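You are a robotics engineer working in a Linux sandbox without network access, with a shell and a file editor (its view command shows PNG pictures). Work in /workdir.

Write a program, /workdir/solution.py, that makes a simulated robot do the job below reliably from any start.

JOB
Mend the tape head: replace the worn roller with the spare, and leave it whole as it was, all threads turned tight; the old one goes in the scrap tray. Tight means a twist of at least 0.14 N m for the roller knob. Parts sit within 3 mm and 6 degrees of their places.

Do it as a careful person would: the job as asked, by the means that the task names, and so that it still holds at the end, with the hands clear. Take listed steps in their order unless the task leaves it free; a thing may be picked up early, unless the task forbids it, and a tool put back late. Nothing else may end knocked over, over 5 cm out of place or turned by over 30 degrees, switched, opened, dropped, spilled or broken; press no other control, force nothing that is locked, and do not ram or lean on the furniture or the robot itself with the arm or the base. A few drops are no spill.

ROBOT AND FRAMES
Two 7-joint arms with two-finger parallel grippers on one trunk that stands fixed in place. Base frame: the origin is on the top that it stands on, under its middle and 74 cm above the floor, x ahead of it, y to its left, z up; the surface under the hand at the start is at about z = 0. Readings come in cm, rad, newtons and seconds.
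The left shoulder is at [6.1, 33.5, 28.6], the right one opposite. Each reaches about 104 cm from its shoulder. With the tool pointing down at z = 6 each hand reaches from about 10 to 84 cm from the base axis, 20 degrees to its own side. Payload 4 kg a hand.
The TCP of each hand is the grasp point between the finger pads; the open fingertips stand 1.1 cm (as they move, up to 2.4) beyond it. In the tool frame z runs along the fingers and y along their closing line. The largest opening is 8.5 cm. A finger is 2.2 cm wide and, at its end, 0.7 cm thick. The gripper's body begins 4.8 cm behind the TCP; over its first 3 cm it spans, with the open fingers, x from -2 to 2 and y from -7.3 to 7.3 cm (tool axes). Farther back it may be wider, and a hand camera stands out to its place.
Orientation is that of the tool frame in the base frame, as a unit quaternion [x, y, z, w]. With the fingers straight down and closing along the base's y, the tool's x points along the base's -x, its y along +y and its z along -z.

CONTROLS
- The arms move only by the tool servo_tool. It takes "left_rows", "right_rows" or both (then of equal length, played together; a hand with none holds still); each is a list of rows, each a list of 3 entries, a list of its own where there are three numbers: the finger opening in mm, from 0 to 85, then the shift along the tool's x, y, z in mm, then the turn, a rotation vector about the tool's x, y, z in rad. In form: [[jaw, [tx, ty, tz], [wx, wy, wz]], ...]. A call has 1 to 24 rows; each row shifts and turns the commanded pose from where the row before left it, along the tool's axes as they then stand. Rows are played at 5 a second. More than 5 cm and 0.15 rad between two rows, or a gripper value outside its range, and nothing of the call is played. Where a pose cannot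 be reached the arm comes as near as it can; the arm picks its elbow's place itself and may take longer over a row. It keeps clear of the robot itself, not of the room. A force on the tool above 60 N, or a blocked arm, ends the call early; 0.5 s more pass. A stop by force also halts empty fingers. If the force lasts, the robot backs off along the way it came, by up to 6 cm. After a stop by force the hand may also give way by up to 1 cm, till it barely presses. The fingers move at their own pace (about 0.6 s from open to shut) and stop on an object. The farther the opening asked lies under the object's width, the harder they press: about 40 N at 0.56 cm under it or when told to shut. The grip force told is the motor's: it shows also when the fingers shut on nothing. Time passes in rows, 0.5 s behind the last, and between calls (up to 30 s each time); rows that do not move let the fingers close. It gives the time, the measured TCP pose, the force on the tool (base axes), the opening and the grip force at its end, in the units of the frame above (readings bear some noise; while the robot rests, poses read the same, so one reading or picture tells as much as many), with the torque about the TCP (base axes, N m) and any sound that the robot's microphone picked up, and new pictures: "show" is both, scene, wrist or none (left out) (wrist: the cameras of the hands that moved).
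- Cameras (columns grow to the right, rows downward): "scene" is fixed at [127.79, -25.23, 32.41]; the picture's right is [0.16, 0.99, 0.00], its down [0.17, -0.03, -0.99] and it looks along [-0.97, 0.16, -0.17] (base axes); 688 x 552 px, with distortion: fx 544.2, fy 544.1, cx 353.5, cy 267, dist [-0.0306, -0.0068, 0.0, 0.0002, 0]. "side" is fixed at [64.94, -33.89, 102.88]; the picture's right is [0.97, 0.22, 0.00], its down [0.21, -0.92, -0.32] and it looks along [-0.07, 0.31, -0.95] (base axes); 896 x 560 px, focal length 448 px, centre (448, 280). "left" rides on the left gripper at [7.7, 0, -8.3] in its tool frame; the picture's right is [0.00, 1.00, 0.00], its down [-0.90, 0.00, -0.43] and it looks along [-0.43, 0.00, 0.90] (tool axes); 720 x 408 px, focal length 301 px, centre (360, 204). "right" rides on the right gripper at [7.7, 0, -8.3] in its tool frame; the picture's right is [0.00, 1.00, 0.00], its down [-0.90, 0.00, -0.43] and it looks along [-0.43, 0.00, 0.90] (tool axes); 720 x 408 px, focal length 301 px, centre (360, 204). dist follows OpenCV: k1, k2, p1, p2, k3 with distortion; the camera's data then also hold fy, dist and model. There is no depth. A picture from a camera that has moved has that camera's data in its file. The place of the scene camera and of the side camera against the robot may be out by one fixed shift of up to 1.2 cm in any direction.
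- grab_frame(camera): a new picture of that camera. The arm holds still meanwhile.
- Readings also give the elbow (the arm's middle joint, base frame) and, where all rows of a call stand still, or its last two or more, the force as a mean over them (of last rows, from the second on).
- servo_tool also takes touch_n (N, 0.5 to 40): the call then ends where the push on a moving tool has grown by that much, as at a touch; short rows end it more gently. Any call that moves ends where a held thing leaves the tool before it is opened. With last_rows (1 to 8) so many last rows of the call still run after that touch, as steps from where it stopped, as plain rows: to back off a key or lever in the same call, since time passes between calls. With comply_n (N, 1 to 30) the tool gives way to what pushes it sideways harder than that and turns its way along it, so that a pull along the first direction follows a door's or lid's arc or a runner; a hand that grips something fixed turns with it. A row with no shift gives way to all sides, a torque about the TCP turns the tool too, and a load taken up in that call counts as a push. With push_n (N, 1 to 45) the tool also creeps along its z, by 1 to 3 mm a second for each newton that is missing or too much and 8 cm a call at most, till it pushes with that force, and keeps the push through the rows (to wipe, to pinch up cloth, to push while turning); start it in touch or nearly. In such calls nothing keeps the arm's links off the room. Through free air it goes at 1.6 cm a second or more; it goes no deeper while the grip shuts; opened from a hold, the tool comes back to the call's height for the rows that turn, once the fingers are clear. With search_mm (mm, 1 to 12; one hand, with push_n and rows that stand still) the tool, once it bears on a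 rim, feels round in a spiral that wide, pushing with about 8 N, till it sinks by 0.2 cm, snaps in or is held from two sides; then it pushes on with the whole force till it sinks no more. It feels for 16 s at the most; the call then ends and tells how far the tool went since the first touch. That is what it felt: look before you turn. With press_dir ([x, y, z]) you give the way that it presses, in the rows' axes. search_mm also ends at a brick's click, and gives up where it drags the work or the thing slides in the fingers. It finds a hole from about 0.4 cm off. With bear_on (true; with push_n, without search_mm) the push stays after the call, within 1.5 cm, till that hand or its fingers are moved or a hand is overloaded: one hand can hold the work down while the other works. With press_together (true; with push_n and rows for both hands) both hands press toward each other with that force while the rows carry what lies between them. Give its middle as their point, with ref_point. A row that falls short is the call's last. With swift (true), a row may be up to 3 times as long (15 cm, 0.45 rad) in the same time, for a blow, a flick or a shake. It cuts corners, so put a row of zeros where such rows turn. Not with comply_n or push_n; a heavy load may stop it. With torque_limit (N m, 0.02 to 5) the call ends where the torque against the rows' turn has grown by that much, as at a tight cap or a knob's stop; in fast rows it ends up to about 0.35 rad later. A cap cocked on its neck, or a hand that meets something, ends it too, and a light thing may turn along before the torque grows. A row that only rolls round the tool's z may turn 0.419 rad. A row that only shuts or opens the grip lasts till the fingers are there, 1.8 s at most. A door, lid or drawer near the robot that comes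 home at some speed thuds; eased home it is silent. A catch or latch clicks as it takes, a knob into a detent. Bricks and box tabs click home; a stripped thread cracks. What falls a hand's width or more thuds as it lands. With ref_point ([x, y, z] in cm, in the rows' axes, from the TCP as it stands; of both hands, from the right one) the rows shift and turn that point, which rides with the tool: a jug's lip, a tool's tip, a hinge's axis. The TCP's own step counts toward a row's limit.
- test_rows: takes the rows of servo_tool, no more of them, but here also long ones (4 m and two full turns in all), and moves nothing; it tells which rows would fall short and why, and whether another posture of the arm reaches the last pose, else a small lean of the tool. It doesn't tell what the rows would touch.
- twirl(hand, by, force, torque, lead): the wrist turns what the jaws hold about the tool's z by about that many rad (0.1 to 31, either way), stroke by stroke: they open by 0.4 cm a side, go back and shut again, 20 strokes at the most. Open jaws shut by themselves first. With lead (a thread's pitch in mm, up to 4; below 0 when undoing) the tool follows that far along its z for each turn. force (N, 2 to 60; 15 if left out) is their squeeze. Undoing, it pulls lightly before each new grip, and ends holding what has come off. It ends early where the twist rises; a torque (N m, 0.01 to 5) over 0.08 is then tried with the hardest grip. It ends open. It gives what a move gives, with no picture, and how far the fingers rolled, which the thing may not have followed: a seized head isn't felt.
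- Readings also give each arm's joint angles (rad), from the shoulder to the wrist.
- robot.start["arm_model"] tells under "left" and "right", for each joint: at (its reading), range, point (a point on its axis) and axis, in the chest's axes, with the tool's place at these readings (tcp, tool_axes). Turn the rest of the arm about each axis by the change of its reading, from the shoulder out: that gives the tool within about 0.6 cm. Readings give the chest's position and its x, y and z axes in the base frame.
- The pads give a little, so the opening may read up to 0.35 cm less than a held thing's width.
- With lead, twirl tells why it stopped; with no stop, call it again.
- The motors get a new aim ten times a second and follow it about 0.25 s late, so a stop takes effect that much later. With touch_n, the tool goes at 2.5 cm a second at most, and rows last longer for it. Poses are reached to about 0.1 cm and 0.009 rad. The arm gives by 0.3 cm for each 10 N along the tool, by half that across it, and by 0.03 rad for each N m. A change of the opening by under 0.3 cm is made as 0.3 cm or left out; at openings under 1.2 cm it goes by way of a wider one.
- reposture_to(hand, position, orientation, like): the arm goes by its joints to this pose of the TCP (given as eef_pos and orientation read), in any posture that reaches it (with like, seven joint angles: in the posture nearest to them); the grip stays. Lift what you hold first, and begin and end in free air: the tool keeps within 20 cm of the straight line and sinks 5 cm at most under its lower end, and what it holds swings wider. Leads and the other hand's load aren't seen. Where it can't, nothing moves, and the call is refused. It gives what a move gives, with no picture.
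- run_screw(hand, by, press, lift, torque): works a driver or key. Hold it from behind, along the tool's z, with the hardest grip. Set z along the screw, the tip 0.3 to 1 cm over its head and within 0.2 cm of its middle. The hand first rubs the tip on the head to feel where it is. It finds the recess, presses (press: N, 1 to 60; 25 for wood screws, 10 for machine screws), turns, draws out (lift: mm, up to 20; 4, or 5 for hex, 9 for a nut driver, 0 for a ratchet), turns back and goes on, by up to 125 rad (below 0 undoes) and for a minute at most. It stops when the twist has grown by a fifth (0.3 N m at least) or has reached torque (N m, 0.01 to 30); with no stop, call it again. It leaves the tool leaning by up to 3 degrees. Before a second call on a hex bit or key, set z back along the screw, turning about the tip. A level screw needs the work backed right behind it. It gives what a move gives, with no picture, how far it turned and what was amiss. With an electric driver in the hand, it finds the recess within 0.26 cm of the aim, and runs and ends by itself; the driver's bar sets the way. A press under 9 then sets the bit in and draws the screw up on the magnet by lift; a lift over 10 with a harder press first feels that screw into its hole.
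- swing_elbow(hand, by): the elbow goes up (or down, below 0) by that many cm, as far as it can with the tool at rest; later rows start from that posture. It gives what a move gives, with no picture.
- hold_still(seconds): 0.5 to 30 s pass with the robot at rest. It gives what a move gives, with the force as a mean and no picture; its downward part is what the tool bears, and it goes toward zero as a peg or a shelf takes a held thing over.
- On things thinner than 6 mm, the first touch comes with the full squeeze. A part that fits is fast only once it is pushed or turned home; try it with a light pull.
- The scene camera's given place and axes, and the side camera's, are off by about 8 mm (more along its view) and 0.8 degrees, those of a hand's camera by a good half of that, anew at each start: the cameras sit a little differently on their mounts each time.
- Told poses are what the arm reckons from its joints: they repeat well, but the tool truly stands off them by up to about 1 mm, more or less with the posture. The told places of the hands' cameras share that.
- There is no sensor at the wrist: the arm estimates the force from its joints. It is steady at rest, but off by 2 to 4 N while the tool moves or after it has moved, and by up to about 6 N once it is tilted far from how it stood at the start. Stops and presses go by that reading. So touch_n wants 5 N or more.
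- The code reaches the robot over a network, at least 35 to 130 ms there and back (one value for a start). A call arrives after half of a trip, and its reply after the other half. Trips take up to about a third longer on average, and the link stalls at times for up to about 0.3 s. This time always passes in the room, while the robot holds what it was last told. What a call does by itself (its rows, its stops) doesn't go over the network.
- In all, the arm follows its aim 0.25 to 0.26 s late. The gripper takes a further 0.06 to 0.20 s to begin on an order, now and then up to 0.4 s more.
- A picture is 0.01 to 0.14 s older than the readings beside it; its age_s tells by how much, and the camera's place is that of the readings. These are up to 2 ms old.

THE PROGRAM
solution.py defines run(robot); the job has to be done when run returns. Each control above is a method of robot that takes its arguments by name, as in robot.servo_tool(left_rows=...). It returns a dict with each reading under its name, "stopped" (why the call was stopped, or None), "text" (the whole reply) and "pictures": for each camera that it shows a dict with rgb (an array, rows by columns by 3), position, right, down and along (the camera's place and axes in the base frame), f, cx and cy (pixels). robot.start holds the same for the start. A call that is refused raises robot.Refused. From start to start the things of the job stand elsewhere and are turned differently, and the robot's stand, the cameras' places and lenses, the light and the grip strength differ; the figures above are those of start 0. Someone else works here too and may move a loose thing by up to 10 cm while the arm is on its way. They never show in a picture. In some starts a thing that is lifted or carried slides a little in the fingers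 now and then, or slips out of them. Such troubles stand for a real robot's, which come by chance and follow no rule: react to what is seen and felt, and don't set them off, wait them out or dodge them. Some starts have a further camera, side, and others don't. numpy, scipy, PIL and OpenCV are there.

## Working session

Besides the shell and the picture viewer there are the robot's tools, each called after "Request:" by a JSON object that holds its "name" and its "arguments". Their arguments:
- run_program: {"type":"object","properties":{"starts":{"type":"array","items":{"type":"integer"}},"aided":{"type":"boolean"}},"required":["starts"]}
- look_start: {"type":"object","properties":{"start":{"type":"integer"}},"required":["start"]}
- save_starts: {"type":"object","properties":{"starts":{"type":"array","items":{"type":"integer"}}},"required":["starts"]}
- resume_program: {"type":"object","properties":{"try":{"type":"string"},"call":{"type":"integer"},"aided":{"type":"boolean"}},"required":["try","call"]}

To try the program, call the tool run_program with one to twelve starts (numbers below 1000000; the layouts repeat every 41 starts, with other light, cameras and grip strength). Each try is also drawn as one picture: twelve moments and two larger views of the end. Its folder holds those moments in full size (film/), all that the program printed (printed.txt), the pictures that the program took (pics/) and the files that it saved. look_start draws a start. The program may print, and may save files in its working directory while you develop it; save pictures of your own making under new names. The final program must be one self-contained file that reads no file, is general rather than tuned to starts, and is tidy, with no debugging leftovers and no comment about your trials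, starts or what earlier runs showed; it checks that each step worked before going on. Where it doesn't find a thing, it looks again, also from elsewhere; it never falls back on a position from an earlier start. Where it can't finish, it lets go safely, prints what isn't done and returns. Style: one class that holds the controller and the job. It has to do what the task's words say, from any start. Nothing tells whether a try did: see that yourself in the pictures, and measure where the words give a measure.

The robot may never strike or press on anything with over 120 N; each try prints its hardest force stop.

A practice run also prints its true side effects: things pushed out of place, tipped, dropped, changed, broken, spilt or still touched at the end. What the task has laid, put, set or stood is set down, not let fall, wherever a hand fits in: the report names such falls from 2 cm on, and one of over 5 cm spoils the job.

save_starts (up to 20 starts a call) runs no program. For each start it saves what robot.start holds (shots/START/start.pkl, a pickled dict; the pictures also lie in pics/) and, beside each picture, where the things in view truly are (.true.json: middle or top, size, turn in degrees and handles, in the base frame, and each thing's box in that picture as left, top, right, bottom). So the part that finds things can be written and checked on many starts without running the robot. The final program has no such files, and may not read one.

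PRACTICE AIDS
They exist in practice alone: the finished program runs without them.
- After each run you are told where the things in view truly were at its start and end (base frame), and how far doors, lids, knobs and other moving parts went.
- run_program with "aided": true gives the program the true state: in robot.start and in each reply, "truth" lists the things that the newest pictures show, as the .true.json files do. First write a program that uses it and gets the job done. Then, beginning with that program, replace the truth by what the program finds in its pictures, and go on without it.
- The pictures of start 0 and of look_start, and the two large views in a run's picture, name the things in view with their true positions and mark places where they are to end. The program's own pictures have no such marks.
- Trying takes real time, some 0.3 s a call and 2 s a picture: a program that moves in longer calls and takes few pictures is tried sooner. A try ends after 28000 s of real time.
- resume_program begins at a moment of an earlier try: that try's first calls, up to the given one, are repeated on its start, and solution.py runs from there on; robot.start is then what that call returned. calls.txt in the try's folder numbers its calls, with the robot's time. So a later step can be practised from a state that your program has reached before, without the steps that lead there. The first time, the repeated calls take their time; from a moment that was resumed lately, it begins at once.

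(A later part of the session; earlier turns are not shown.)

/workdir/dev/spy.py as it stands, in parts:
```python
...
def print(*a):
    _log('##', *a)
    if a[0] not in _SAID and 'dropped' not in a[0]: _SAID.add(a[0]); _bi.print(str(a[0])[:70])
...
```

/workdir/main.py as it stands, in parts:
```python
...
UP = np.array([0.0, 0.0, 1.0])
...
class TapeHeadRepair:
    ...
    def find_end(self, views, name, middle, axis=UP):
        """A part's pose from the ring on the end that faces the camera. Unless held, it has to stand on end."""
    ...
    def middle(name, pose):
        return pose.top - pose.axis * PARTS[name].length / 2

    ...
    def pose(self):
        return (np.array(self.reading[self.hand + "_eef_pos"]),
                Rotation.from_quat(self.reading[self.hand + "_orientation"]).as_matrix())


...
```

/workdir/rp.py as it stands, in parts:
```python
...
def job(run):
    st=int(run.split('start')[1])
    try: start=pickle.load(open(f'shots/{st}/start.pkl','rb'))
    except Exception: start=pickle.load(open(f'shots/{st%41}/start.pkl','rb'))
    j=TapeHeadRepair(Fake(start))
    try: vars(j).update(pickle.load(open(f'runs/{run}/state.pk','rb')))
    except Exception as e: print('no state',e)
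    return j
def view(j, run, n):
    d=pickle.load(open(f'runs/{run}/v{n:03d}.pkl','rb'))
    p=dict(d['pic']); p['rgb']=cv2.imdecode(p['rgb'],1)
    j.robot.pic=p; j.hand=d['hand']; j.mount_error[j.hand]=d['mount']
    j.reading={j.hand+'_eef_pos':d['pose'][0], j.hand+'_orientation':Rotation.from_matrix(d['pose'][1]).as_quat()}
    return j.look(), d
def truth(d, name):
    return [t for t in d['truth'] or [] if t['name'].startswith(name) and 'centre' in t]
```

```bash
cd /workdir && sed -n 800,1200p main.py
```

```text
                 "dark": (sat < 130) & (val < 130),
                 "knob": (hue >= 42) & (hue <= 85) & (sat > 80) & (val > 30),
                 "brass": (hue >= 10) & (hue <= 35) & (sat > 90) & (val > 40),
                 "spare": orange,
                 "worn roller": (hue >= 5) & (hue <= 20) & (sat > 90) & (val > 15) & (val < 160) & ~orange}
        view = SimpleNamespace(rgb=np.float32(picture["rgb"]), f=picture["f"],
                               centre=np.array([picture["cx"], picture["cy"]]),
                               masks={name: np.uint8(mask) for name, mask in masks.items()},
                               told_at=np.array(picture["position"]),
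                               told_axes=np.array([picture["right"], picture["down"], picture["along"]]).T)
        return self.mounted(view, self.mount_error[self.hand])

    @staticmethod
    def mounted(view, error):
        """The view with its camera shifted and turned from the told pose by the mount's error."""
        return SimpleNamespace(**{**vars(view), "at": view.told_at + view.told_axes @ error[:3],
                                  "axes": view.told_axes @ Rotation.from_rotvec(error[3:]).as_matrix()})

    @staticmethod
    def project(view, points):
        local = (points - view.at) @ view.axes
        return view.centre + view.f * local[..., :2] / np.maximum(local[..., 2:], 1e-3)

    @staticmethod
    def cast(view, pixel, height):
        ray = view.axes @ np.r_[(pixel - view.centre) / view.f, 1]
        return view.at + ray * (height - view.at[2]) / min(ray[2], -1e-3)

    def sample(self, view, colour, points):
        """Whether the points show in a colour."""
        mask = np.pad(view.masks[colour], 1)
        pixels = np.clip(np.round(self.project(view, points)) + 1, 0, np.array(mask.shape[::-1]) - 1).astype(int)
        return mask[pixels[..., 1], pixels[..., 0]] > 0

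    def scan(self, turns):
        for turn in turns:
            for reach, bearing, lean in LOOKOUTS:
                self.travel(self.lookout(reach, bearing), turn, lean)
                yield self.look()

    # ---------------------------------------------------------------- geometry

    @staticmethod
    def level(points, height):
        """The points with their z set to a height."""
        return np.insert(np.asarray(points, float)[..., :2], 2, height, axis=-1)

    @staticmethod
    def wrap(angle):
        return (angle + np.pi) % (2 * np.pi) - np.pi

    @staticmethod
    def spokes(axis, angles):
        """Unit vectors square to an axis."""
        first = np.cross(axis, np.eye(3)[np.argmin(np.abs(axis))])
        first /= np.linalg.norm(first)
        return np.outer(np.cos(angles), first) + np.outer(np.sin(angles), np.cross(axis, first))

    @staticmethod
    def middle(name, pose):
        return pose.top - pose.axis * PARTS[name].length / 2

    @staticmethod
    def turned_over(pose, length):
        return SimpleNamespace(top=pose.top - length * pose.axis, axis=-pose.axis)

    def outline(self, name, top, axis):
        spokes = self.spokes(axis, AROUND)
        return np.vstack([top - depth * axis + radius * spokes for depth, radius in PARTS[name].outline])

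    def on_head(self, point, axle=None, wiper=None):
        """A point of the tape head in the base frame."""
        if axle is None:
            axle, wiper = self.axle, self.wiper
        along = (wiper - axle) / np.linalg.norm(wiper - axle)
        return axle + np.array(point) @ [along, np.cross(UP, along), UP]

    def shoulder(self, hand=None):
        joints = self.robot.start["arm_model"][hand or self.hand]["point"]
        return np.r_[joints[0][:2], joints[1][2]] + self.robot.start["chest position"]

    def bearing(self, place):
        offset = place - self.shoulder()
        return np.arctan2(offset[1], offset[0])

    def lookout(self, reach, inward):
        bearing = inward if self.hand == "right" else -inward
        return self.level(self.shoulder()[:2] + reach * np.array([np.cos(bearing), np.sin(bearing)]), HIGH)

    def attitude(self, place, turn, lean):
        """Tool axes. Unturned, the camera is on the side away from the shoulder; a lean swings the fingers to its side."""
        return Rotation.from_euler("ZY", [self.bearing(place) + turn, -lean]).as_matrix() * (1, -1, -1)

    # ---------------------------------------------------------------- planning

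    def obstacles(self, ignore=None, axle=True, slack=0.3):
        """All that stands on the table; a loose part may be up to slack from where it was seen."""
        things = list(self.fixtures)
        things += [(*place[:2], PARTS[name].width / 2 + slack, place[2] + PARTS[name].length / 2)
                   for name, place in self.places.items()
                   if name != ignore and np.linalg.norm((place - self.axle)[:2]) > 1]
        if axle and self.axle is not None:
            things.append((*self.axle[:2], 2.0, KNOB_TOP))
        if self.tray:
            spokes = self.spokes(UP, AROUND)
            rim = spokes / np.abs(spokes[:, :2]).max(1, keepdims=True) * (TRAY_LENGTH / 2, TRAY_WIDTH / 2, 0)
            things += [(x, y, 0.6, TRAY_RIM) for x, y, _ in self.tray.centre + rim @ self.tray.axes.T]
        return np.array(things)

    def arm(self, place, axes):
        """Elbow, wrist and strain (0 at ease, 1 or more past the joints' limits), with the elbow up."""
        shoulder, wrist = self.shoulder(), place - WRIST * axes[:, 2]
        span = np.linalg.norm(wrist - shoulder)
        line = (wrist - shoulder) / span
        side = np.cross(UP, line)
        side /= np.linalg.norm(side)
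        run = min((UPPER_ARM ** 2 - FOREARM ** 2 + span ** 2) / (2 * span), UPPER_ARM)
        elbow = shoulder + run * line + np.sqrt(UPPER_ARM ** 2 - run ** 2) * np.cross(line, side)
        forearm = (wrist - elbow) / np.linalg.norm(wrist - elbow)
        hinge = np.cross(forearm, axes[:, 2]) + 1e-3 * side
        hinge *= np.copysign(1 / np.linalg.norm(hinge), hinge @ side)
        bend, roll = np.arccos(np.clip([forearm @ axes[:, 2], -hinge @ axes[:, 1]], -1, 1))
        return elbow, wrist, max(0, (span - 70.5) / 2.8, (28.5 - span) / 3.5, (bend - 1.8) / 0.2, (roll - 2.3) / 0.3)

    def clearance(self, place, axes, opening, things, load):
        """The least distance of fingers, hand, forearm and load from the obstacles and the table."""
        spheres = [(x, side * (y + opening / 20), z, radius) for x, y, z, radius in FINGER for side in (1, -1)] + list(HAND)
        if load and self.held:
            part = PARTS[self.held.name]
            middle, radius = self.middle(self.held.name, self.held), np.hypot(part.width, part.length) / 2
            spheres += [(*(middle - sag * axes[2]), radius) for sag in (0, SLIDE)]
        spheres = np.array(spheres)
        elbow, wrist, _ = self.arm(place, axes)
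        centres = np.vstack([place + spheres[:, :3] @ axes.T, np.linspace(wrist, elbow, 5)[1:]])
        radii = np.r_[spheres[:, 3], [4.5] * 4]
        aside = np.linalg.norm(centres[:, None, :2] - things[:, :2], axis=2) - things[:, 2]
        above = centres[:, 2:] - things[:, 3]
        gaps = np.where((aside > 0) & (above > 0), np.hypot(aside, above), np.maximum(aside, above)).min(1)
        return (np.minimum(gaps, centres[:, 2] + (radii < 1)) - radii).min()

    def stance(self, place, opening=None, turns=TURNS, leans=LEANS, lean=0.0, depth=0.0,
               ignore=None, axle=True, load=True, needed=True):
        """The turn and lean (near the one asked for) with the most room for the TCP depth short of a place."""
        things, opening = self.obstacles(ignore, axle), opening or self.jaw
        best = SimpleNamespace(score=-np.inf, room=-np.inf)
        for tilt in sorted({lean, *leans} if len(leans) > 1 else leans, key=lambda tilt: abs(tilt - lean)):
            cost = abs(tilt - lean) + 0.4 * (abs(tilt - lean) > 0.01)
            if best.score > 1.2 - cost:
                break
            for turn in turns:
                tcp = place - depth * self.attitude(place, turn, tilt)[:, 2]
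                tcp[2] = max(tcp[2], 0.2 + FINGERTIPS * np.cos(tilt) + 1.2 * abs(np.sin(tilt)))
                axes = self.attitude(tcp, turn, tilt)
                strain = max(self.arm(tcp, axes)[2], self.arm(self.level(tcp, max(tcp[2], HOVER)), axes)[2])
                if strain < 1:
                    room = self.clearance(tcp, axes, opening, things, load)
                    failures = sum(np.exp(-np.linalg.norm(tcp - end) / 4 - 2 * np.linalg.norm(axes - turned))
                                   for end, turned in self.dead_ends)
                    score = min(room, 1.2) + 2 * min(room, 0) - cost - strain - 0.08 * abs(turn) - 2 * failures
                    if score > best.score:
                        best = SimpleNamespace(place=tcp, turn=turn, lean=tilt, opening=opening, room=room, score=score)
        if needed and best.room < -0.6:
            raise RuntimeError(f"the hand cannot get to {np.round(place).tolist()}")
        return best

    def way(self, goal, turn, lean, via=None):
        """Poses on an arc round the shoulder, by way of a place if one is given."""
        tcp, axes = self.pose()
        shoulder = self.shoulder()
        ends = [[np.linalg.norm((place - shoulder)[:2]), self.bearing(place), place[2]] for place in (tcp, goal)]
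        wound = self.reading[self.hand + "_joint angles"][6] * (1 if self.hand == "right" else -1)
        ends[0] += [wound + self.wrap(np.arctan2(axes[0, 1], -axes[1, 1]) - ends[0][1] - wound),
                    np.arctan2(axes[2, 0], -axes[2, 2])]
        ends[1] += [turn, lean]
        if via is not None:
            ends.insert(1, [np.linalg.norm((via - shoulder)[:2]), self.bearing(via), max(tcp[2], goal[2]), 0.0, 0.0])
        poses = []
        for first, last in zip(ends, ends[1:]):
            change = np.abs(np.subtract(last, first))
            length = np.linalg.norm(change[:3] * (1, max(first[0], last[0]), 1))
            count = int(max(length / 3, (change[1] + change[3] + change[4]) / 0.12)) + 2
            for radius, bearing, z, turned, leant in np.linspace(first, last, count):
                place = self.level(shoulder[:2] + radius * np.array([np.cos(bearing), np.sin(bearing)]), z)
                poses.append((place, self.attitude(place, turned, leant)))
        return poses

    def lifted(self, poses, things):
        """The poses raised just clear of the obstacles, and the room left. A load is kept low."""
        def room(place, axes):
            return min(self.clearance(place, axes, self.jaw, things, True), ROOM)

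        heights = []
        for place, axes in poses:
            lowest = max(min(poses[0][0][2], poses[-1][0][2]) if self.held else place[2], LOW)
            options = []
            for height in np.arange(lowest, max(lowest, HIGH) + 1, 1.0):
                options.append((round(room(self.level(place, height), axes), 1), -height))
                if options[-1][0] >= ROOM:
                    break
            heights.append(-max(options)[1])
        apart = np.abs(np.subtract.outer(*[np.arange(len(poses))] * 2))
        heights = (np.array(heights) - 3 * np.maximum(apart - 1, 0)).max(1)
        poses = [(self.level(place, height), axes) for (place, axes), height in zip(poses, heights)]
        return poses, min(room(*pose) for pose in poses)

    def in_reach(self, poses):
        rows = self.rows(poses[::-(len(poses) // 24 + 1)][::-1])
        return "fall short" not in self.robot.test_rows(**rows)["text"]

    # ---------------------------------------------------------------- moving

    def hover(self, place, height=HOVER):
        """Points the fingers at a place from some way off, if there is room for that."""
        stance = self.stance(self.level(place, 2.0), depth=height - 2.0, needed=False)
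        if stance.room < 0.5:
            return False
        self.travel(stance.place, stance.turn, stance.lean)
        return True

    def travel(self, goal, turn, lean):
        """Goes by the shortest way that is clear and that the arm can follow."""
        things = self.obstacles(slack=10.0)
        ways = []
        for via in (None, *(self.lookout(*detour) for detour in DETOURS)):
            poses, room = self.lifted(self.way(goal, turn, lean, via), things)
            poses = self.line(self.pose(), poses[0], 2.0) + poses[1:] + self.line(poses[-1], (goal, poses[-1][1]), 2.0)
            if self.in_reach(poses):
                ways.append((room - 0.02 * len(poses), poses))
                if room > ROOM - 0.3:
                    break
        if not ways:
            self.dead_ends += [poses[-1]] * 2
            raise RuntimeError("the arm cannot follow any way there")
        self.follow(max(ways, key=lambda way: way[0])[1])

    def unfold(self):
        """Brings the raised arm to its side, into the posture from which all later moves are planned."""
        place = self.lookout(38, -0.95)
        self.act("reposture_to", hand=self.hand, position=place.tolist(),
                 orientation=Rotation.from_matrix(self.attitude(place, 0.0, 0.0)).as_quat().tolist(),
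                 like=[-0.95, 0.2, 0.0, 1.3, 0.0, 1.6, 0.0])

    def unwind(self):
        """Rights the arm if a far lean has left its forearm rolled over."""
        if abs(self.reading[self.hand + "_joint angles"][4]) > 1.9:
            self.travel(self.lookout(38, -0.95), 0.0, 0.0)
            self.unfold()

    @staticmethod
    def line(start, end, step):
        turn = Rotation.from_matrix(start[1].T @ end[1]).as_rotvec()
        count = int(max(np.linalg.norm(end[0] - start[0]) / step, np.linalg.norm(turn) / 0.12)) + 1
        return [(start[0] + share * (end[0] - start[0]), start[1] @ Rotation.from_rotvec(share * turn).as_matrix())
                for share in np.arange(1, count + 1) / count]

    def move(self, place, axes=None, step=3.0, **options):
        """Goes in a straight line; with touch_n, tells whether a touch stopped it."""
        start = self.pose()
        return self.follow(self.line(start, (place, start[1] if axes is None else axes), step), **options)

    def settle(self, place, axes):
        for _ in range(2):
            if np.linalg.norm(self.pose()[0] - place) < 0.09:
                break
            self.move(place, axes)

    def rows(self, poses):
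        """The rows that lead from the measured pose through these poses, keyed for this hand."""
        starts = [self.pose()] + poses
        return {self.hand + "_rows": [[self.jaw, (10 * (place - tcp) @ axes).tolist(),
                                       Rotation.from_matrix(axes.T @ turned).as_rotvec().tolist()]
                                      for (tcp, axes), (place, turned) in zip(starts, poses)]}

    def follow(self, poses, **options):
        for first in range(0, len(poses), 24):
            batch = poses[first:first + 24]
            stopped = self.act("servo_tool", **self.rows(batch), **options)
            tcp, axes = batch[-1]
            if stopped and "touch_n" in options:
                return True
            if stopped:
                raise RuntimeError(stopped)
            if np.linalg.norm(self.pose()[0] - tcp) > 1.5 or np.trace(axes.T @ self.pose()[1]) < 2.99:
                raise RuntimeError("the arm falls short")
        return False

    def play(self, rolls, **options):
        """Rows that stay in place and roll about the tool's z."""
        self.act("servo_tool", **{self.hand + "_rows": [[self.jaw, [0, 0, 0], [0, 0, roll]] for roll in rolls]}, **options)

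    def set_jaw(self, opening):
        if opening != self.jaw or abs(10 * self.gap() - opening) > 3:
            self.jaw = float(opening)
            self.play([0.0, 0.0])

    def act(self, control, **arguments):
        self.reading = getattr(self.robot, control)(**arguments)
        return self.reading["stopped"]

    def pose(self):
        return (np.array(self.reading[self.hand + "_eef_pos"]),
                Rotation.from_quat(self.reading[self.hand + "_orientation"]).as_matrix())


def run(robot):
    TapeHeadRepair(robot).run()
```

```bash
cd /workdir && cat t4.py && cat rp.py && cat dev/spy.py && cat dev/drop.py && cat tr.py && ls runs | tail -40
```

```text
"""re-run find_end on all in-hand frames vs truth"""
from rp import *
import glob,re,os,sys,collections
rng=np.random.default_rng(0); S=collections.defaultdict(list)
for run in sorted(os.listdir('runs')):
    if not run.startswith(sys.argv[1]): continue
    j=job(run); out=[]
    for f in sorted(glob.glob(f'runs/{run}/v*.pkl')):
        n=int(f[-7:-4]); d=pickle.load(open(f,'rb'))
        if 'measure_load' not in d['stack']: continue
        v,d=view(j,run,n); tcp,R=j.pose()
        c=[t for t in d['truth'] if 'centre' in t and np.linalg.norm(t['centre']-tcp)<3 and t['name'][:4] in('spar','worn','roll')]
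        if not c: continue
        t=min(c,key=lambda t:np.linalg.norm(t['centre']-tcp)); name={'spar':'spare','worn':'worn roller','roll':'knob'}[t['name'][:4]]
        if 3<t['tilt']<177: continue
        mid=np.array(t['centre']); j.held=True
        r=j.find_end([v],name,mid+rng.normal(0,.3,3)+[0,0,rng.uniform(0,1.2)],UP)
        if r is None or r.axis[2]<0: print(run,n,name,'None' if r is None else 'flipped',np.arccos(-R[2,2]).round(2),t['tilt']); continue
        e=j.middle(name,r)-mid; x=j.level(R[:,0],0); x/=np.linalg.norm(x); y=np.cross(UP,x)
        S[name].append([e@x,e@y,e[2],np.degrees(r.axis@x),np.degrees(r.axis@y)])
for k,v in S.items(): print(k,len(v),'mean',np.round(np.mean(v,0),2),'sd',np.round(np.std(v,0),2),'max',np.round(np.abs(v).max(0),2))
"""replay helpers"""
import pickle, cv2, numpy as np, importlib, main
from main import *
class Fake:
    Refused=KeyError
    def __init__(s, start): s.start=start
    def grab_frame(s, camera): return {'pictures':{camera:s.pic}}
def job(run):
    st=int(run.split('start')[1])
    try: start=pickle.load(open(f'shots/{st}/start.pkl','rb'))
    except Exception: start=pickle.load(open(f'shots/{st%41}/start.pkl','rb'))
    j=TapeHeadRepair(Fake(start))
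    try: vars(j).update(pickle.load(open(f'runs/{run}/state.pk','rb')))
    except Exception as e: print('no state',e)
    return j
def view(j, run, n):
    d=pickle.load(open(f'runs/{run}/v{n:03d}.pkl','rb'))
    p=dict(d['pic']); p['rgb']=cv2.imdecode(p['rgb'],1)
    j.robot.pic=p; j.hand=d['hand']; j.mount_error[j.hand]=d['mount']
    j.reading={j.hand+'_eef_pos':d['pose'][0], j.hand+'_orientation':Rotation.from_matrix(d['pose'][1]).as_quat()}
    return j.look(), d
def truth(d, name):
    return [t for t in d['truth'] or [] if t['name'].startswith(name) and 'centre' in t]


import sys as _sys, pickle as _pk, traceback as _tb, builtins as _bi
_LOG = open('log.txt', 'w')
_SAID = set()
def _log(*a):
    _bi.print(*a, file=_LOG); _LOG.flush()
def print(*a):
    _log('##', *a)
    if a[0] not in _SAID and 'dropped' not in a[0]: _SAID.add(a[0]); _bi.print(str(a[0])[:70])
def _r(v, n=2):
    if isinstance(v, SimpleNamespace): return {k: _r(x, n) for k, x in vars(v).items() if k not in ('axes',)}
    if isinstance(v, (np.ndarray, list, tuple)):
        try: return np.round(np.array(v, float), n).tolist()
        except Exception: return [_r(x, n) for x in v]
    return round(float(v), n) if isinstance(v, (float, np.floating)) else v
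def _stack():
    f = _sys._getframe(2); out = []
    while f:
        if 'self' in f.f_locals and isinstance(f.f_locals['self'], TapeHeadRepair) and f.f_code.co_name not in ('act', 'follow', 'attempt', 'run', 'w', '<genexpr>', 'play', 'sab'): out.append(f.f_code.co_name)
        f = f.f_back
    return '>'.join(out[::-1])
class Spy:
    def __init__(s, r): s.r = r; s.start = r.start; s.Refused = r.Refused; s.n = 0; s.job = None
    def __getattr__(s, name):
        def call(**kw):
            s.n += 1; st = _stack()
            try: o = getattr(s.r, name)(**kw)
            except s.Refused as e: _log(s.n, st, name, 'REFUSED', e); raise
            h = s.job.hand
            if name == 'test_rows':
                if 'short' in o['text']: _log(s.n, st, o['text'][:150])
            elif name == 'grab_frame':
                p = dict(o['pictures'][h]); tr = [(t['name'][:6], t['centre'], t.get('tilt'), t.get('yaw')) for t in o.get('truth') or [] if 'centre' in t and t['name'][:4] in ('roll', 'spar', 'worn') and (s.job.wiper is None or np.hypot(*(np.array(t['centre'])-s.job.wiper)[:2]) > 1.5)]
                p['rgb'] = cv2.imencode('.png', p['rgb'])[1]
                _pk.dump({'pic': p, 'pose': s.job.pose(), 'truth': o.get('truth'), 'hand': h, 'mount': s.job.mount_error[h], 'stack': st}, open(f'v{s.n:03d}.pkl', 'wb'))
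                _log(s.n, st, str(tr).replace(', ', ',').replace("'", ''))
            else:
                k = {a: (len(b) if a.endswith('rows') else b) for a, b in kw.items() if a not in ('hand', 'position', 'orientation', 'like', 'press_dir')}
                ex = ' | '.join(l for l in o['text'].split('\n') if not l.startswith(('left', 'right', 'chest', 't:', 'stopped')))[:200]
                q = o[h+'_joint angles']
                _log(s.n, st, name[:5], *[f'{a[:5]}={b}' for a, b in k.items()], f"t{o['t']:.0f} p{o[h+'_eef_pos']} F{o[h+'_wrist_force']} Tz{o[h+'_torque'][2]} g{o[h+'_finger_gap']}/{o[h+'_finger_force']} q{_r([q[2], q[4], q[5], q[6]], 1)}".replace(', ', ','), ('STOP ' + o['stopped'][:70]) if o['stopped'] else '', ex)
            return o
        return call
def _wrap(name):
    f = getattr(TapeHeadRepair, name)
    def w(self, *a, **k):
        v = f(self, *a, **k)
        if v is not None or name in ('find_end', 'fit_outline'):
            if name != 'stance' or k.get('needed', True) or ('depth' in k and 'ignore' not in k): _log('     ', name, str(_r(v)).replace(', ', ',').replace("'", ''))
        return v
    w.__name__ = name
    setattr(TapeHeadRepair, name, w)
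for _n in ('find_end', 'fit_outline', 'stance', 'grasp_stance', 'find_head', 'find_tray', 'has_moved', 'snug_knob'): _wrap(_n)
def run(robot):
    s = Spy(robot); s.job = TapeHeadRepair(s)
    try: (globals().get('dev_run') or TapeHeadRepair.run)(s.job)
    except Exception: _log(_tb.format_exc()); _bi.print(_tb.format_exc()[-500:])
    _log('axle', _r(s.job.axle), 'mount', _r(s.job.mount_error[s.job.hand], 3))
    _pk.dump({k: v for k, v in vars(s.job).items() if k not in ('robot', 'reading') and not callable(v)}, open('state.pk', 'wb'))
# practice harness: opens the fingers at random moments of a carry
def dev_run(j):
    rng = np.random.default_rng(int(abs(j.reading['left_eef_pos'][0]*1000 + j.reading['right_eef_pos'][1]*77777)) + SEED)
    plan = dict(PLAN); follow = j.follow
    def sab(poses, **o):
        st = _stack(); step = st.split('>')[0]
        if j.held and not o and plan.get(step, 0) > 0 and st.endswith('travel') and len(poses) > 3:
            plan[step] -= 1
            k = int(rng.integers(1, len(poses)+1)); follow(poses[:k])
            _log('## DROP', j.held.name, _r(j.pose()[0]), k, len(poses))
            jaw = j.jaw; j.act('servo_tool', **{j.hand+'_rows': [[jaw+16, (rng.normal(0, 4, 3)*(1,1,0)).tolist(), np.clip(rng.normal(0, .04, 3), -.07, .07).tolist()]]*3}); j.jaw = 0; j.set_jaw(jaw)
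            raise RuntimeError('dropped')
        return follow(poses, **o)
    j.follow = sab
    j.run()
SEED = 2
PLAN = {'park_knob': 1, 'scrap_worn_roller': 1, 'fit_spare': 1, 'fit_knob': 1}
"""troubles of runs, compressed"""
import sys,glob,itertools,re
for f in sorted(glob.glob(f'runs/{sys.argv[1]}*/log.txt')):
    L=[];n=0
    for l in open(f):
        m=re.match(r'(\d+) ',l)
        if m: n=int(m[1])
        if l.startswith('##') and 'dropped' not in l: L.append((l[3:].strip()[:62],n))
    k=0;out=[]
    for t,g in itertools.groupby(L,key=lambda a:a[0]):
        g=list(g); out.append(f"[{g[0][1]}] {t}"+(f" x{len(g)}" if len(g)>1 else ''))
    print('==',f[5:-8]); print('   '+'\n   '.join(out[:int(sys.argv[2]) if len(sys.argv)>2 else 99]))
017_start22
017_start33
017_start36
017_start9
018_start10
018_start11
018_start18
018_start19
018_start23
018_start25
018_start28
018_start33
018_start34
018_start35
018_start39
018_start40
019_start15
019_start17
019_start26
019_start27
019_start29
019_start30
019_start31
019_start32
019_start38
019_start40
019_start6
019_start8
020_start1
020_start12
020_start13
020_start14
020_start16
020_start19
020_start20
020_start25
020_start33
020_start39
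020_start4
020_start9
```

```bash
cd /workdir; cat t7.py; cat t8.py; cat pm.py; cat ctx.py; cat lg.py; nproc
```

```text
"""offline: inspect() groups of a run vs truth"""
import sys,re,glob; from rp import *
for run in sorted(glob.glob('runs/'+sys.argv[1]+'*')):
    run=run[5:]; j=job(run); groups=[]; last=-9
    for l in open(f'runs/{run}/log.txt'):
        m=re.match(r'(\d+) (\S*inspect>look) ',l)
        if m:
            if not groups or groups[-1][2] or len(groups[-1][1])==3: groups.append([m[2],[],False])
            groups[-1][1].append(int(m[1]))
        elif groups and re.match(r'\s+(fit_outline|find_ring \{|find_end \{)',l): groups[-1][2]=True
    seen=set()
    for st,ns,_ in groups:
        name={'park':'knob','scra':'worn roller','fit_s':'spare','fit_k':'knob'}[st[:5] if st[:3]=='fit' else st[:4]]
        if len(ns)<2: continue
        vs=[view(j,run,n) for n in ns]; d=vs[0][1]; views=[v for v,_ in vs]
        ts=truth(d,{'knob':'roller','spare':'spare','worn roller':'worn'}[name])
        if name=='knob': ts=sorted(ts,key=lambda t:np.linalg.norm((t['centre']-d['pose'][0])[:2]))
        if not ts: continue
        t=ts[0]; c=np.array(t['centre'])
        if (name,tuple(c)) in seen: continue
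        seen.add((name,tuple(c))); j.held=None; j.places={}
        guess=j.level(c+(0.5,-0.4,0),PARTS[name].length/2) if c[2]<3.5 else c
        ps=[[p for p in j.patches(v,name,guess[2]) if np.linalg.norm(p.place-guess)<3] for v in views]
        if not all(ps): print(run,ns,name,'missing',[len(p) for p in ps])
        views=[v for v,p in zip(views,ps) if p]; ps=[max(p,key=lambda p:len(p.pixels)) for p in ps if p]
        if len(views)<2: continue
        p=j.find_end(views[:2],name,guess); how='end'
        if not p:
            p=j.fit_outline(views,name,ps); how='outline'
            p=p and (j.find_end(views,name,j.middle(name,p)) or p)
        if t['tilt']==0 and how=='end' and p.axis[2]>0 and np.linalg.norm(j.middle(name,p)-c)<0.25: continue
        print(run,ns,name[:5],c,t['tilt'],t['yaw'],'|',how,p and (np.round(j.middle(name,p)-c,2),np.round(p.axis,2)))
"""crops round a part with mask outline: t8.py out name run:n ..."""
import sys; from rp import *
ims=[]; name=sys.argv[2]
for a in sys.argv[3:]:
    run,n=a.split(':'); j=job('016_start0'); v,d=view(j,run.replace('/','_start'),int(n))
    ks=[t for t in truth(d,{'knob':'roller','spare':'spare','worn roller':'worn'}[name]) if name!='knob' or t['centre'][2]<3]
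    c=np.clip(np.int32(j.project(v,np.array(ks[0]['centre']))),0,(719,407))
    im=np.uint8(255*(v.rgb/255)**0.7).copy()
    cs,_=cv2.findContours(v.masks[name],cv2.RETR_LIST,cv2.CHAIN_APPROX_NONE); cv2.drawContours(im,cs,-1,(255,0,255),1)
    im=np.pad(im,((80,80),(80,80),(0,0)))[c[1]:c[1]+160,c[0]:c[0]+160,::-1]
    im=cv2.resize(im,None,fx=1.5,fy=1.5,interpolation=cv2.INTER_CUBIC); cv2.putText(im,a+' %s'%ks[0]['tilt'],(3,14),0,0.5,(0,255,255),1); ims.append(im)
while len(ims)%6: ims.append(0*ims[0])
cv2.imwrite(sys.argv[1],np.vstack([np.hstack(ims[i:i+6]) for i in range(0,len(ims),6)]))
import sys, cv2, numpy as np, pickle
def rd(f):
    if f.endswith('.pkl'):
        d=pickle.load(open(f,'rb')); d=d.get('pic',d); r=d['rgb']; r=cv2.imdecode(r,1) if r.ndim<3 else r; return r[:,:,::-1].copy()
    return cv2.imread(f)
out,cols=sys.argv[1],int(sys.argv[2]); files=sys.argv[3:]
crop=None; sc=1
if files[0].startswith('crop='): crop=[int(a) for a in files[0][5:].split(',')]; files=files[1:]
if files[0].startswith('s='): sc=float(files[0][2:]); files=files[1:]
ims=[]
for f in files:
    im=rd(f)
    if crop: im=im[crop[1]:crop[3],crop[0]:crop[2]]
    im=cv2.resize(im,None,fx=sc,fy=sc,interpolation=cv2.INTER_CUBIC if sc>1 else cv2.INTER_AREA)
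    cv2.putText(im,f.split('/')[-2][-5:]+f.split('/')[-1][:-4],(3,14),0,0.5,(0,255,255),1); ims.append(im)
H=max(i.shape[0] for i in ims);W=max(i.shape[1] for i in ims)
ims=[np.pad(i,((0,H-i.shape[0]),(0,W-i.shape[1]),(0,0))) for i in ims]
while len(ims)%cols: ims.append(np.zeros_like(ims[0]))
cv2.imwrite(out,np.vstack([np.hstack(ims[i:i+cols]) for i in range(0,len(ims),cols)]))
"""python3 ctx.py RUN [k-th trouble] [lines before] [part]: the log just before a printed trouble"""
import sys,subprocess
run=sys.argv[1]; k=int(sys.argv[2]) if len(sys.argv)>2 else 0; n=int(sys.argv[3]) if len(sys.argv)>3 else 8
L=subprocess.run(['python3','lg.py',run,'0','9999']+sys.argv[4:],capture_output=True,text=True).stdout.split('\n')
i=[i for i,l in enumerate(L) if l.startswith('##')][k]
print('==',run); print('\n'.join(L[max(0,i-n):i+1]))
"""python3 lg.py RUNDIR FROM TO [name]: compact log; name keeps only that part's truth"""
import sys,re
d,a,b=sys.argv[1],int(sys.argv[2]),int(sys.argv[3]); nm=sys.argv[4] if len(sys.argv)>4 else None
n=0
for l in open(f'runs/{d}/log.txt'):
    m=re.match(r'(\d+) (\S*) (.*)',l)
    if m:
        n=int(m[1]); st='>'.join(m[2].split('>')[-2:]); r=m[3]
        if 'settle' in m[2] and 'STOP' not in r: continue
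        if st.endswith('look') and nm: r=' '.join(x for x in re.findall(r'\([^)]*\)',r) if x.startswith('('+nm))
        r=re.sub(r'servo (left_|right)=','r',r); r=re.sub(r'stopped in row (\d+) \(\w+ hand\): ',r'\1 ',r)
        if '-q' not in sys.argv: r=re.sub(r' q\[[^]]*\]','',r)
        l=f'{n} {st} {r}'
    if a<=n<=b: print(l.rstrip()[:190].replace('      ','  '))
2
```

```bash
cd /workdir && for r in 018 019; do timeout 280 python3 t4.py $r; done 2>&1 | tail -30
```

```text
018_start33 151 spare None 0.6 0
018_start33 154 spare None 0.6 0
018_start33 157 spare None 0.6 0
knob 212 mean [-0.11 -0.   -0.15  0.13  0.23] sd [0.15 0.07 0.13 0.71 0.63] max [0.44 0.22 0.45 1.82 1.95]
worn roller 24 mean [-0.09 -0.02 -0.06  1.1   0.03] sd [0.07 0.1  0.11 0.85 0.59] max [0.24 0.25 0.31 3.2  1.12]
spare 90 mean [-0.03  0.01 -0.    0.45  0.02] sd [0.13 0.09 0.14 0.8  0.32] max [0.33 0.17 0.36 3.22 1.28]
knob 67 mean [-0.11 -0.   -0.13 -0.22  0.32] sd [0.12 0.09 0.09 0.4  0.86] max [0.41 0.19 0.4  1.13 1.83]
worn roller 24 mean [-0.16  0.01 -0.06  1.16  0.17] sd [0.12 0.1  0.06 1.26 0.52] max [0.34 0.19 0.2  3.07 1.31]
spare 65 mean [-0.02 -0.02  0.08  0.6  -0.05] sd [0.09 0.09 0.11 0.93 0.28] max [0.23 0.15 0.36 3.71 0.79]
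```

```bash
cd /workdir && python3 lg.py 018_start33 145 160 spare; python3 pm.py v/a.png 2 runs/018_start33/v151.pkl runs/018_start33/v157.pkl runs/020_start13/v318.pkl runs/020_start13/v346.pkl
```

```text
145 has_moved>look (spare,[9.1,-22.3,2.5],0,-91.0)
  has_moved False
146 pick>set_jaw r2 t402 p[9.16,-22.4,3.49] F[0.7,-0.1,1.3] Tz0.1 g4.51/0.1
147 pick>set_jaw r2 t403 p[9.15,-22.39,3.5] F[0.2,0.0,1.6] Tz0.11 g3.89/0.3
148 pick>move r2 t404 p[9.18,-22.34,4.08] F[0.5,-0.6,-1.9] Tz-0.11 g3.89/0.6
149 squeeze>set_jaw r2 t406 p[9.18,-22.33,4.04] F[0.6,-0.6,-1.0] Tz-0.1 g3.89/29.5
150 pick>move r3 t407 p[9.17,-22.47,6.53] F[-1.6,1.5,-2.4] Tz0.29 g3.89/29.7
151 measure_load>look (spare,[9.2,-22.4,5.5],0,-91.0)
  find_end None
  stance {place: [39.0,-22.0,3.5],turn: -0.1,lean: -0.6,room: 2.35,score: 1.19}
153 carry_to>travel r16 t411 p[39.03,-21.91,8.04] F[-0.2,0.6,0.5] Tz0.24 g3.89/30.3
154 measure_load>look (spare,[39.0,-21.9,7.1],0,-151.0)
  find_end None
155 lower_to>move r24 touch=6 t417 p[39.0,-21.85,3.5] F[-0.1,-0.1,4.9] Tz0.15 g3.89/29.5
156 lower_to>move r19 touch=6 t418 p[39.01,-21.85,3.5] F[0.5,0.2,3.4] Tz0.16 g3.89/29.7 STOP 2 the force on the tool changed by as muc
157 measure_load>look (spare,[39.0,-21.8,2.5],0,-151.0)
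  find_end None
158 release>set_jaw r2 t419 p[39.01,-21.85,3.49] F[0.3,0.5,2.8] Tz0.17 g4.4/0.0
159 release>set_jaw r2 t420 p[39.01,-21.85,3.49] F[0.4,0.3,2.6] Tz0.15 g5.59/0.0
160 release>move r5 t422 p[38.99,-21.85,9.54] F[-0.2,-2.4,-2.5] Tz-0.23 g5.59/0.0
```

View /workdir/v/a.png

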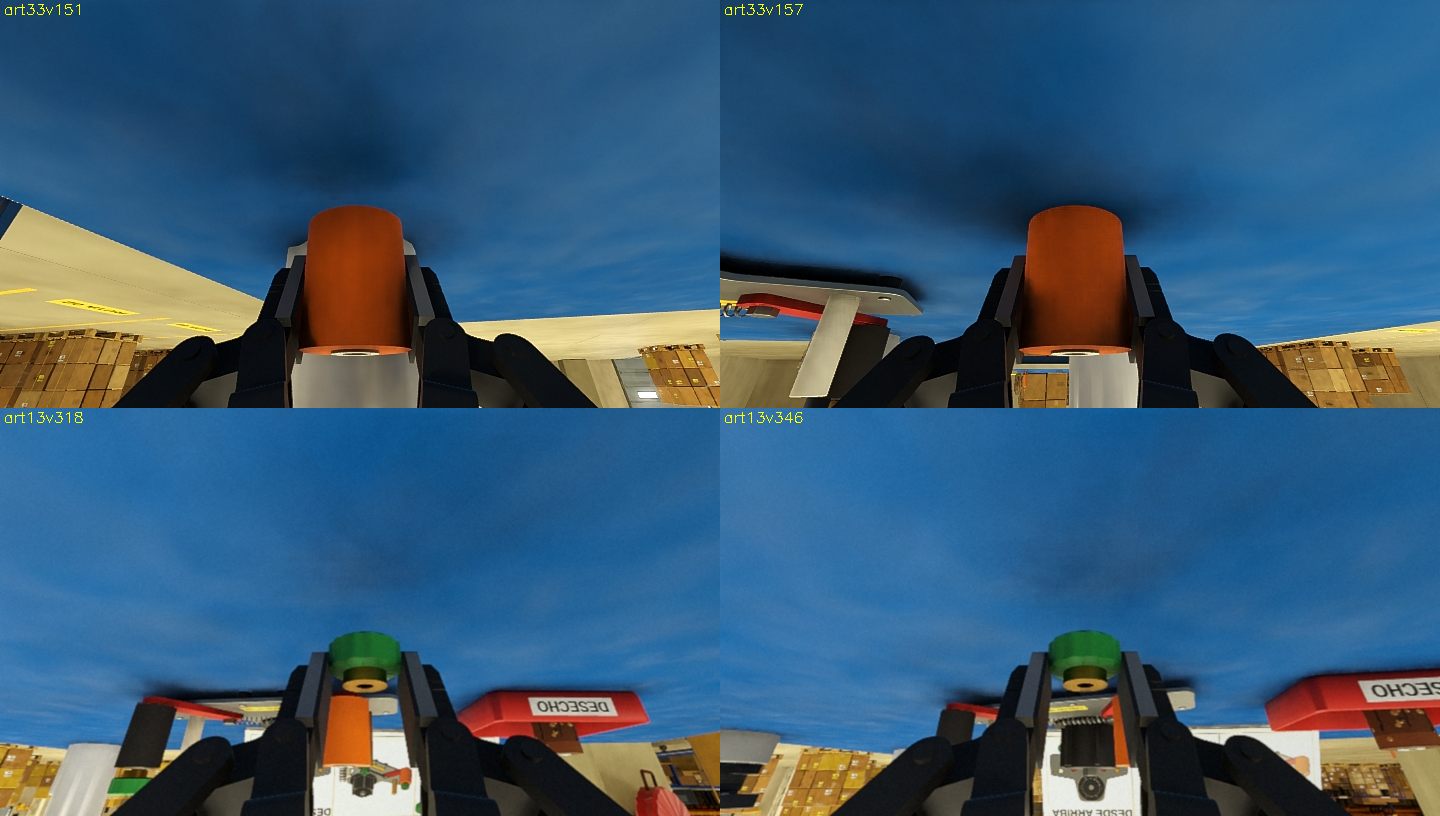

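```bash
cd /workdir && python3 lg.py 020_start13 306 350 roll | cut -c1-170 | head -70; cat > t14.py <<'E'
from rp import *
run='020_start13'; j=job(run); rng=np.random.default_rng(1)
for n in (318,321,346):
    v,d=view(j,run,n); tcp,R=j.pose()
    t=min([t for t in truth(d,'roller')],key=lambda t:np.linalg.norm(t['centre']-tcp)); mid=np.array(t['centre'])
    j.held=True
    for k in range(6):
        r=j.find_end([v],'knob',mid+rng.normal(0,.25,3),-UP)
        print(n,t['tilt'],r and (np.round(j.middle('knob',r)-mid,2),np.round(r.axis,2)))
E
python3 t14.py
```

```text
306 pick>set_jaw r2 t581 p[71.13,19.45,13.98] F[-0.1,0.4,0.2] Tz-0.06 g4.51/0.1
308 pick>travel r21 t589 p[71.57,23.97,8.77] F[1.3,-0.2,1.0] Tz-0.07 g4.51/0.0
309 has_moved>look (roller,[71.6,23.3,0.9],180,57.0)
  has_moved False
310 pick>move r12 touch=8 t592 p[71.7,24.08,2.73] F[0.0,-1.5,1.3] Tz0.17 g4.51/0.1
312 has_moved>look (roller,[71.6,23.3,0.9],180,57.0)
  has_moved False
313 pick>set_jaw r2 t595 p[71.65,23.97,2.76] F[0.5,-0.6,1.2] Tz0.05 g3.33/0.0
314 pick>set_jaw r2 t596 p[71.65,23.97,2.86] F[0.5,-1.0,0.3] Tz0.02 g2.88/18.0
315 pick>move r2 t597 p[71.67,24.14,3.29] F[1.4,-0.3,-0.5] Tz-0.18 g2.88/18.0
316 squeeze>set_jaw r2 t598 p[71.67,24.1,3.3] F[1.0,-1.2,0.0] Tz-0.21 g2.88/37.5
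317 pick>move r3 t599 p[71.6,23.96,5.77] F[1.7,-0.4,-1.6] Tz-0.26 g2.88/37.5
318 measure_load>look (roller,[71.5,23.3,3.9],180,57.0)
  find_end {top: [71.63,24.77,4.66],axis: [0.02,0.05,1.0]}
  stance {place: [69.0,24.0,3.5],turn: 1.4,lean: -0.55,room: 2.33,score: 1.09}
320 carry_to>travel r6 t602 p[68.74,23.14,8.01] F[1.6,-0.8,-0.7] Tz-0.07 g2.88/37.5
321 measure_load>look (roller,[68.6,22.7,6.1],177,44.0)
  find_end {top: [68.8,23.47,6.72],axis: [0.03,0.05,1.0]}
322 lower_to>move r24 touch=6 t607 p[68.74,23.06,3.27] F[1.5,-0.3,0.2] Tz0.18 g2.88/37.4
323 lower_to>move r21 touch=6 t609 p[68.79,23.18,2.83] F[1.9,0.5,0.7] Tz-0.09 g2.88/37.1 STOP 6 the force on the tool changed by as much
324 measure_load>look (roller,[68.7,22.7,0.9],178,45.0)
  find_end {top: [69.16,24.33,2.02],axis: [0.1,0.16,0.98]}
325 release>set_jaw r2 t610 p[68.8,23.15,2.86] F[1.3,-0.5,0.6] Tz-0.22 g3.28/0.2
326 release>set_jaw r2 t612 p[68.8,23.15,2.86] F[1.2,-0.5,0.7] Tz-0.22 g4.48/0.0
327 release>move r5 t613 p[68.77,23.21,8.86] F[2.8,0.0,-0.5] Tz-0.47 g4.48/0.0
328 inspect>set_jaw r2 t615 p[68.76,23.2,8.86] F[2.8,-0.1,-0.5] Tz-0.47 g8.48/0.0
  stance {place: [69.63,28.15,14.0],turn: 0.0,lean: 0.0,room: 9.86,score: 1.2}
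330 hover>travel r19 t619 p[69.61,28.1,14.01] F[0.6,-0.2,1.6] Tz-0.05 g8.48/0.0
331 inspect>look
  stance {place: [68.52,20.23,14.0],turn: 0.0,lean: 0.0,room: 5.36,score: 1.2}
333 hover>travel r5 t621 p[68.56,20.26,14.0] F[0.9,1.5,-0.1] Tz0.1 g8.48/0.0
334 inspect>look
  find_end {top: [68.62,22.8,0.03],axis: [-0.0,-0.0,-1.0]}
  grasp_stance [{place: [68.8,23.33,2.78],turn: 1.4,lean: -0.6,room: 1.63,score: 1.09},2.85]
335 pick>set_jaw r2 t623 p[68.57,20.27,13.99] F[1.3,2.0,0.1] Tz0.01 g4.48/0.1
337 pick>travel r20 t628 p[68.77,23.3,8.76] F[2.0,-0.4,0.4] Tz-0.03 g4.48/0.1
338 has_moved>look
  has_moved False
339 pick>move r12 touch=8 t631 p[68.78,23.27,2.77] F[1.2,-0.3,1.9] Tz-0.03 g4.48/0.0
340 has_moved>look
  has_moved False
341 pick>set_jaw r2 t632 p[68.78,23.27,2.76] F[1.3,-0.4,1.9] Tz-0.03 g3.36/0.1
342 pick>set_jaw r2 t633 p[68.79,23.28,2.78] F[1.3,-0.4,1.6] Tz-0.05 g2.88/18.9
343 pick>move r2 t634 p[68.85,23.31,3.39] F[1.2,0.7,-0.3] Tz-0.55 g2.88/18.5
344 squeeze>set_jaw r2 t635 p[68.85,23.3,3.38] F[1.1,0.8,-0.3] Tz-0.54 g2.88/37.2
345 pick>move r3 t636 p[68.73,23.32,5.7] F[1.3,-1.2,-0.4] Tz-0.23 g2.88/37.8
346 measure_load>look (roller,[68.6,22.7,3.8],179,44.0)
  find_end {top: [68.64,23.19,4.28],axis: [0.05,0.07,1.0]}
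  stance {place: [69.0,24.0,3.5],turn: 1.3,lean: -0.52,room: 2.33,score: 1.1}
348 carry_to>travel r5 t638 p[69.08,24.06,8.12] F[0.3,-0.3,-0.2] Tz-0.14 g2.88/37.7
349 measure_load>look (roller,[68.9,23.6,6.2],175,39.0)
  find_end {top: [69.62,25.54,7.44],axis: [0.12,0.12,0.99]}
350 lower_to>move r24 touch=6 t644 p[69.16,24.06,3.3] F[1.9,-0.6,1.6] Tz-0.1 g2.88/37.4
318 180 (array([ 0.11,  1.43, -0.08]), array([0.02, 0.05, 1.  ]))
318 180 (array([ 0.11,  1.42, -0.08]), array([0.02, 0.05, 1.  ]))
318 180 (array([ 0.11,  1.41, -0.09]), array([0.02, 0.05, 1.  ]))
318 180 (array([ 0.11,  1.46, -0.08]), array([0.02, 0.04, 1.  ]))
318 180 (array([ 0.11,  1.41, -0.09]), array([0.02, 0.05, 1.  ]))
318 180 (array([ 0.11,  1.42, -0.08]), array([0.02, 0.05, 1.  ]))
321 177 (array([ 0.17,  0.67, -0.25]), array([0.02, 0.05, 1.  ]))
321 177 (array([ 0.17,  0.64, -0.26]), array([0.01, 0.06, 1.  ]))
321 177 (array([-0.04, -0.05, -0.52]), array([0.04, 0.11, 0.99]))
321 177 (array([ 0.1 ,  0.51, -0.31]), array([0.04, 0.07, 1.  ]))
321 177 (array([ 0.17,  0.69, -0.25]), array([0.02, 0.05, 1.  ]))
321 177 (array([ 0.17,  0.62, -0.27]), array([0.01, 0.06, 1.  ]))
346 179 (array([-0.05,  0.33, -0.41]), array([0.06, 0.06, 1.  ]))
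346 179 (array([ 0.04,  0.63, -0.32]), array([0.05, 0.03, 1.  ]))
346 179 (array([ 0.05,  0.67, -0.3 ]), array([0.05, 0.03, 1.  ]))
346 179 (array([-0.06,  0.32, -0.41]), array([0.06, 0.06, 1.  ]))
346 179 (array([-0.03,  0.39, -0.39]), array([0.05, 0.05, 1.  ]))
346 179 (array([-0.01,  0.44, -0.38]), array([0.05, 0.05, 1.  ]))
```

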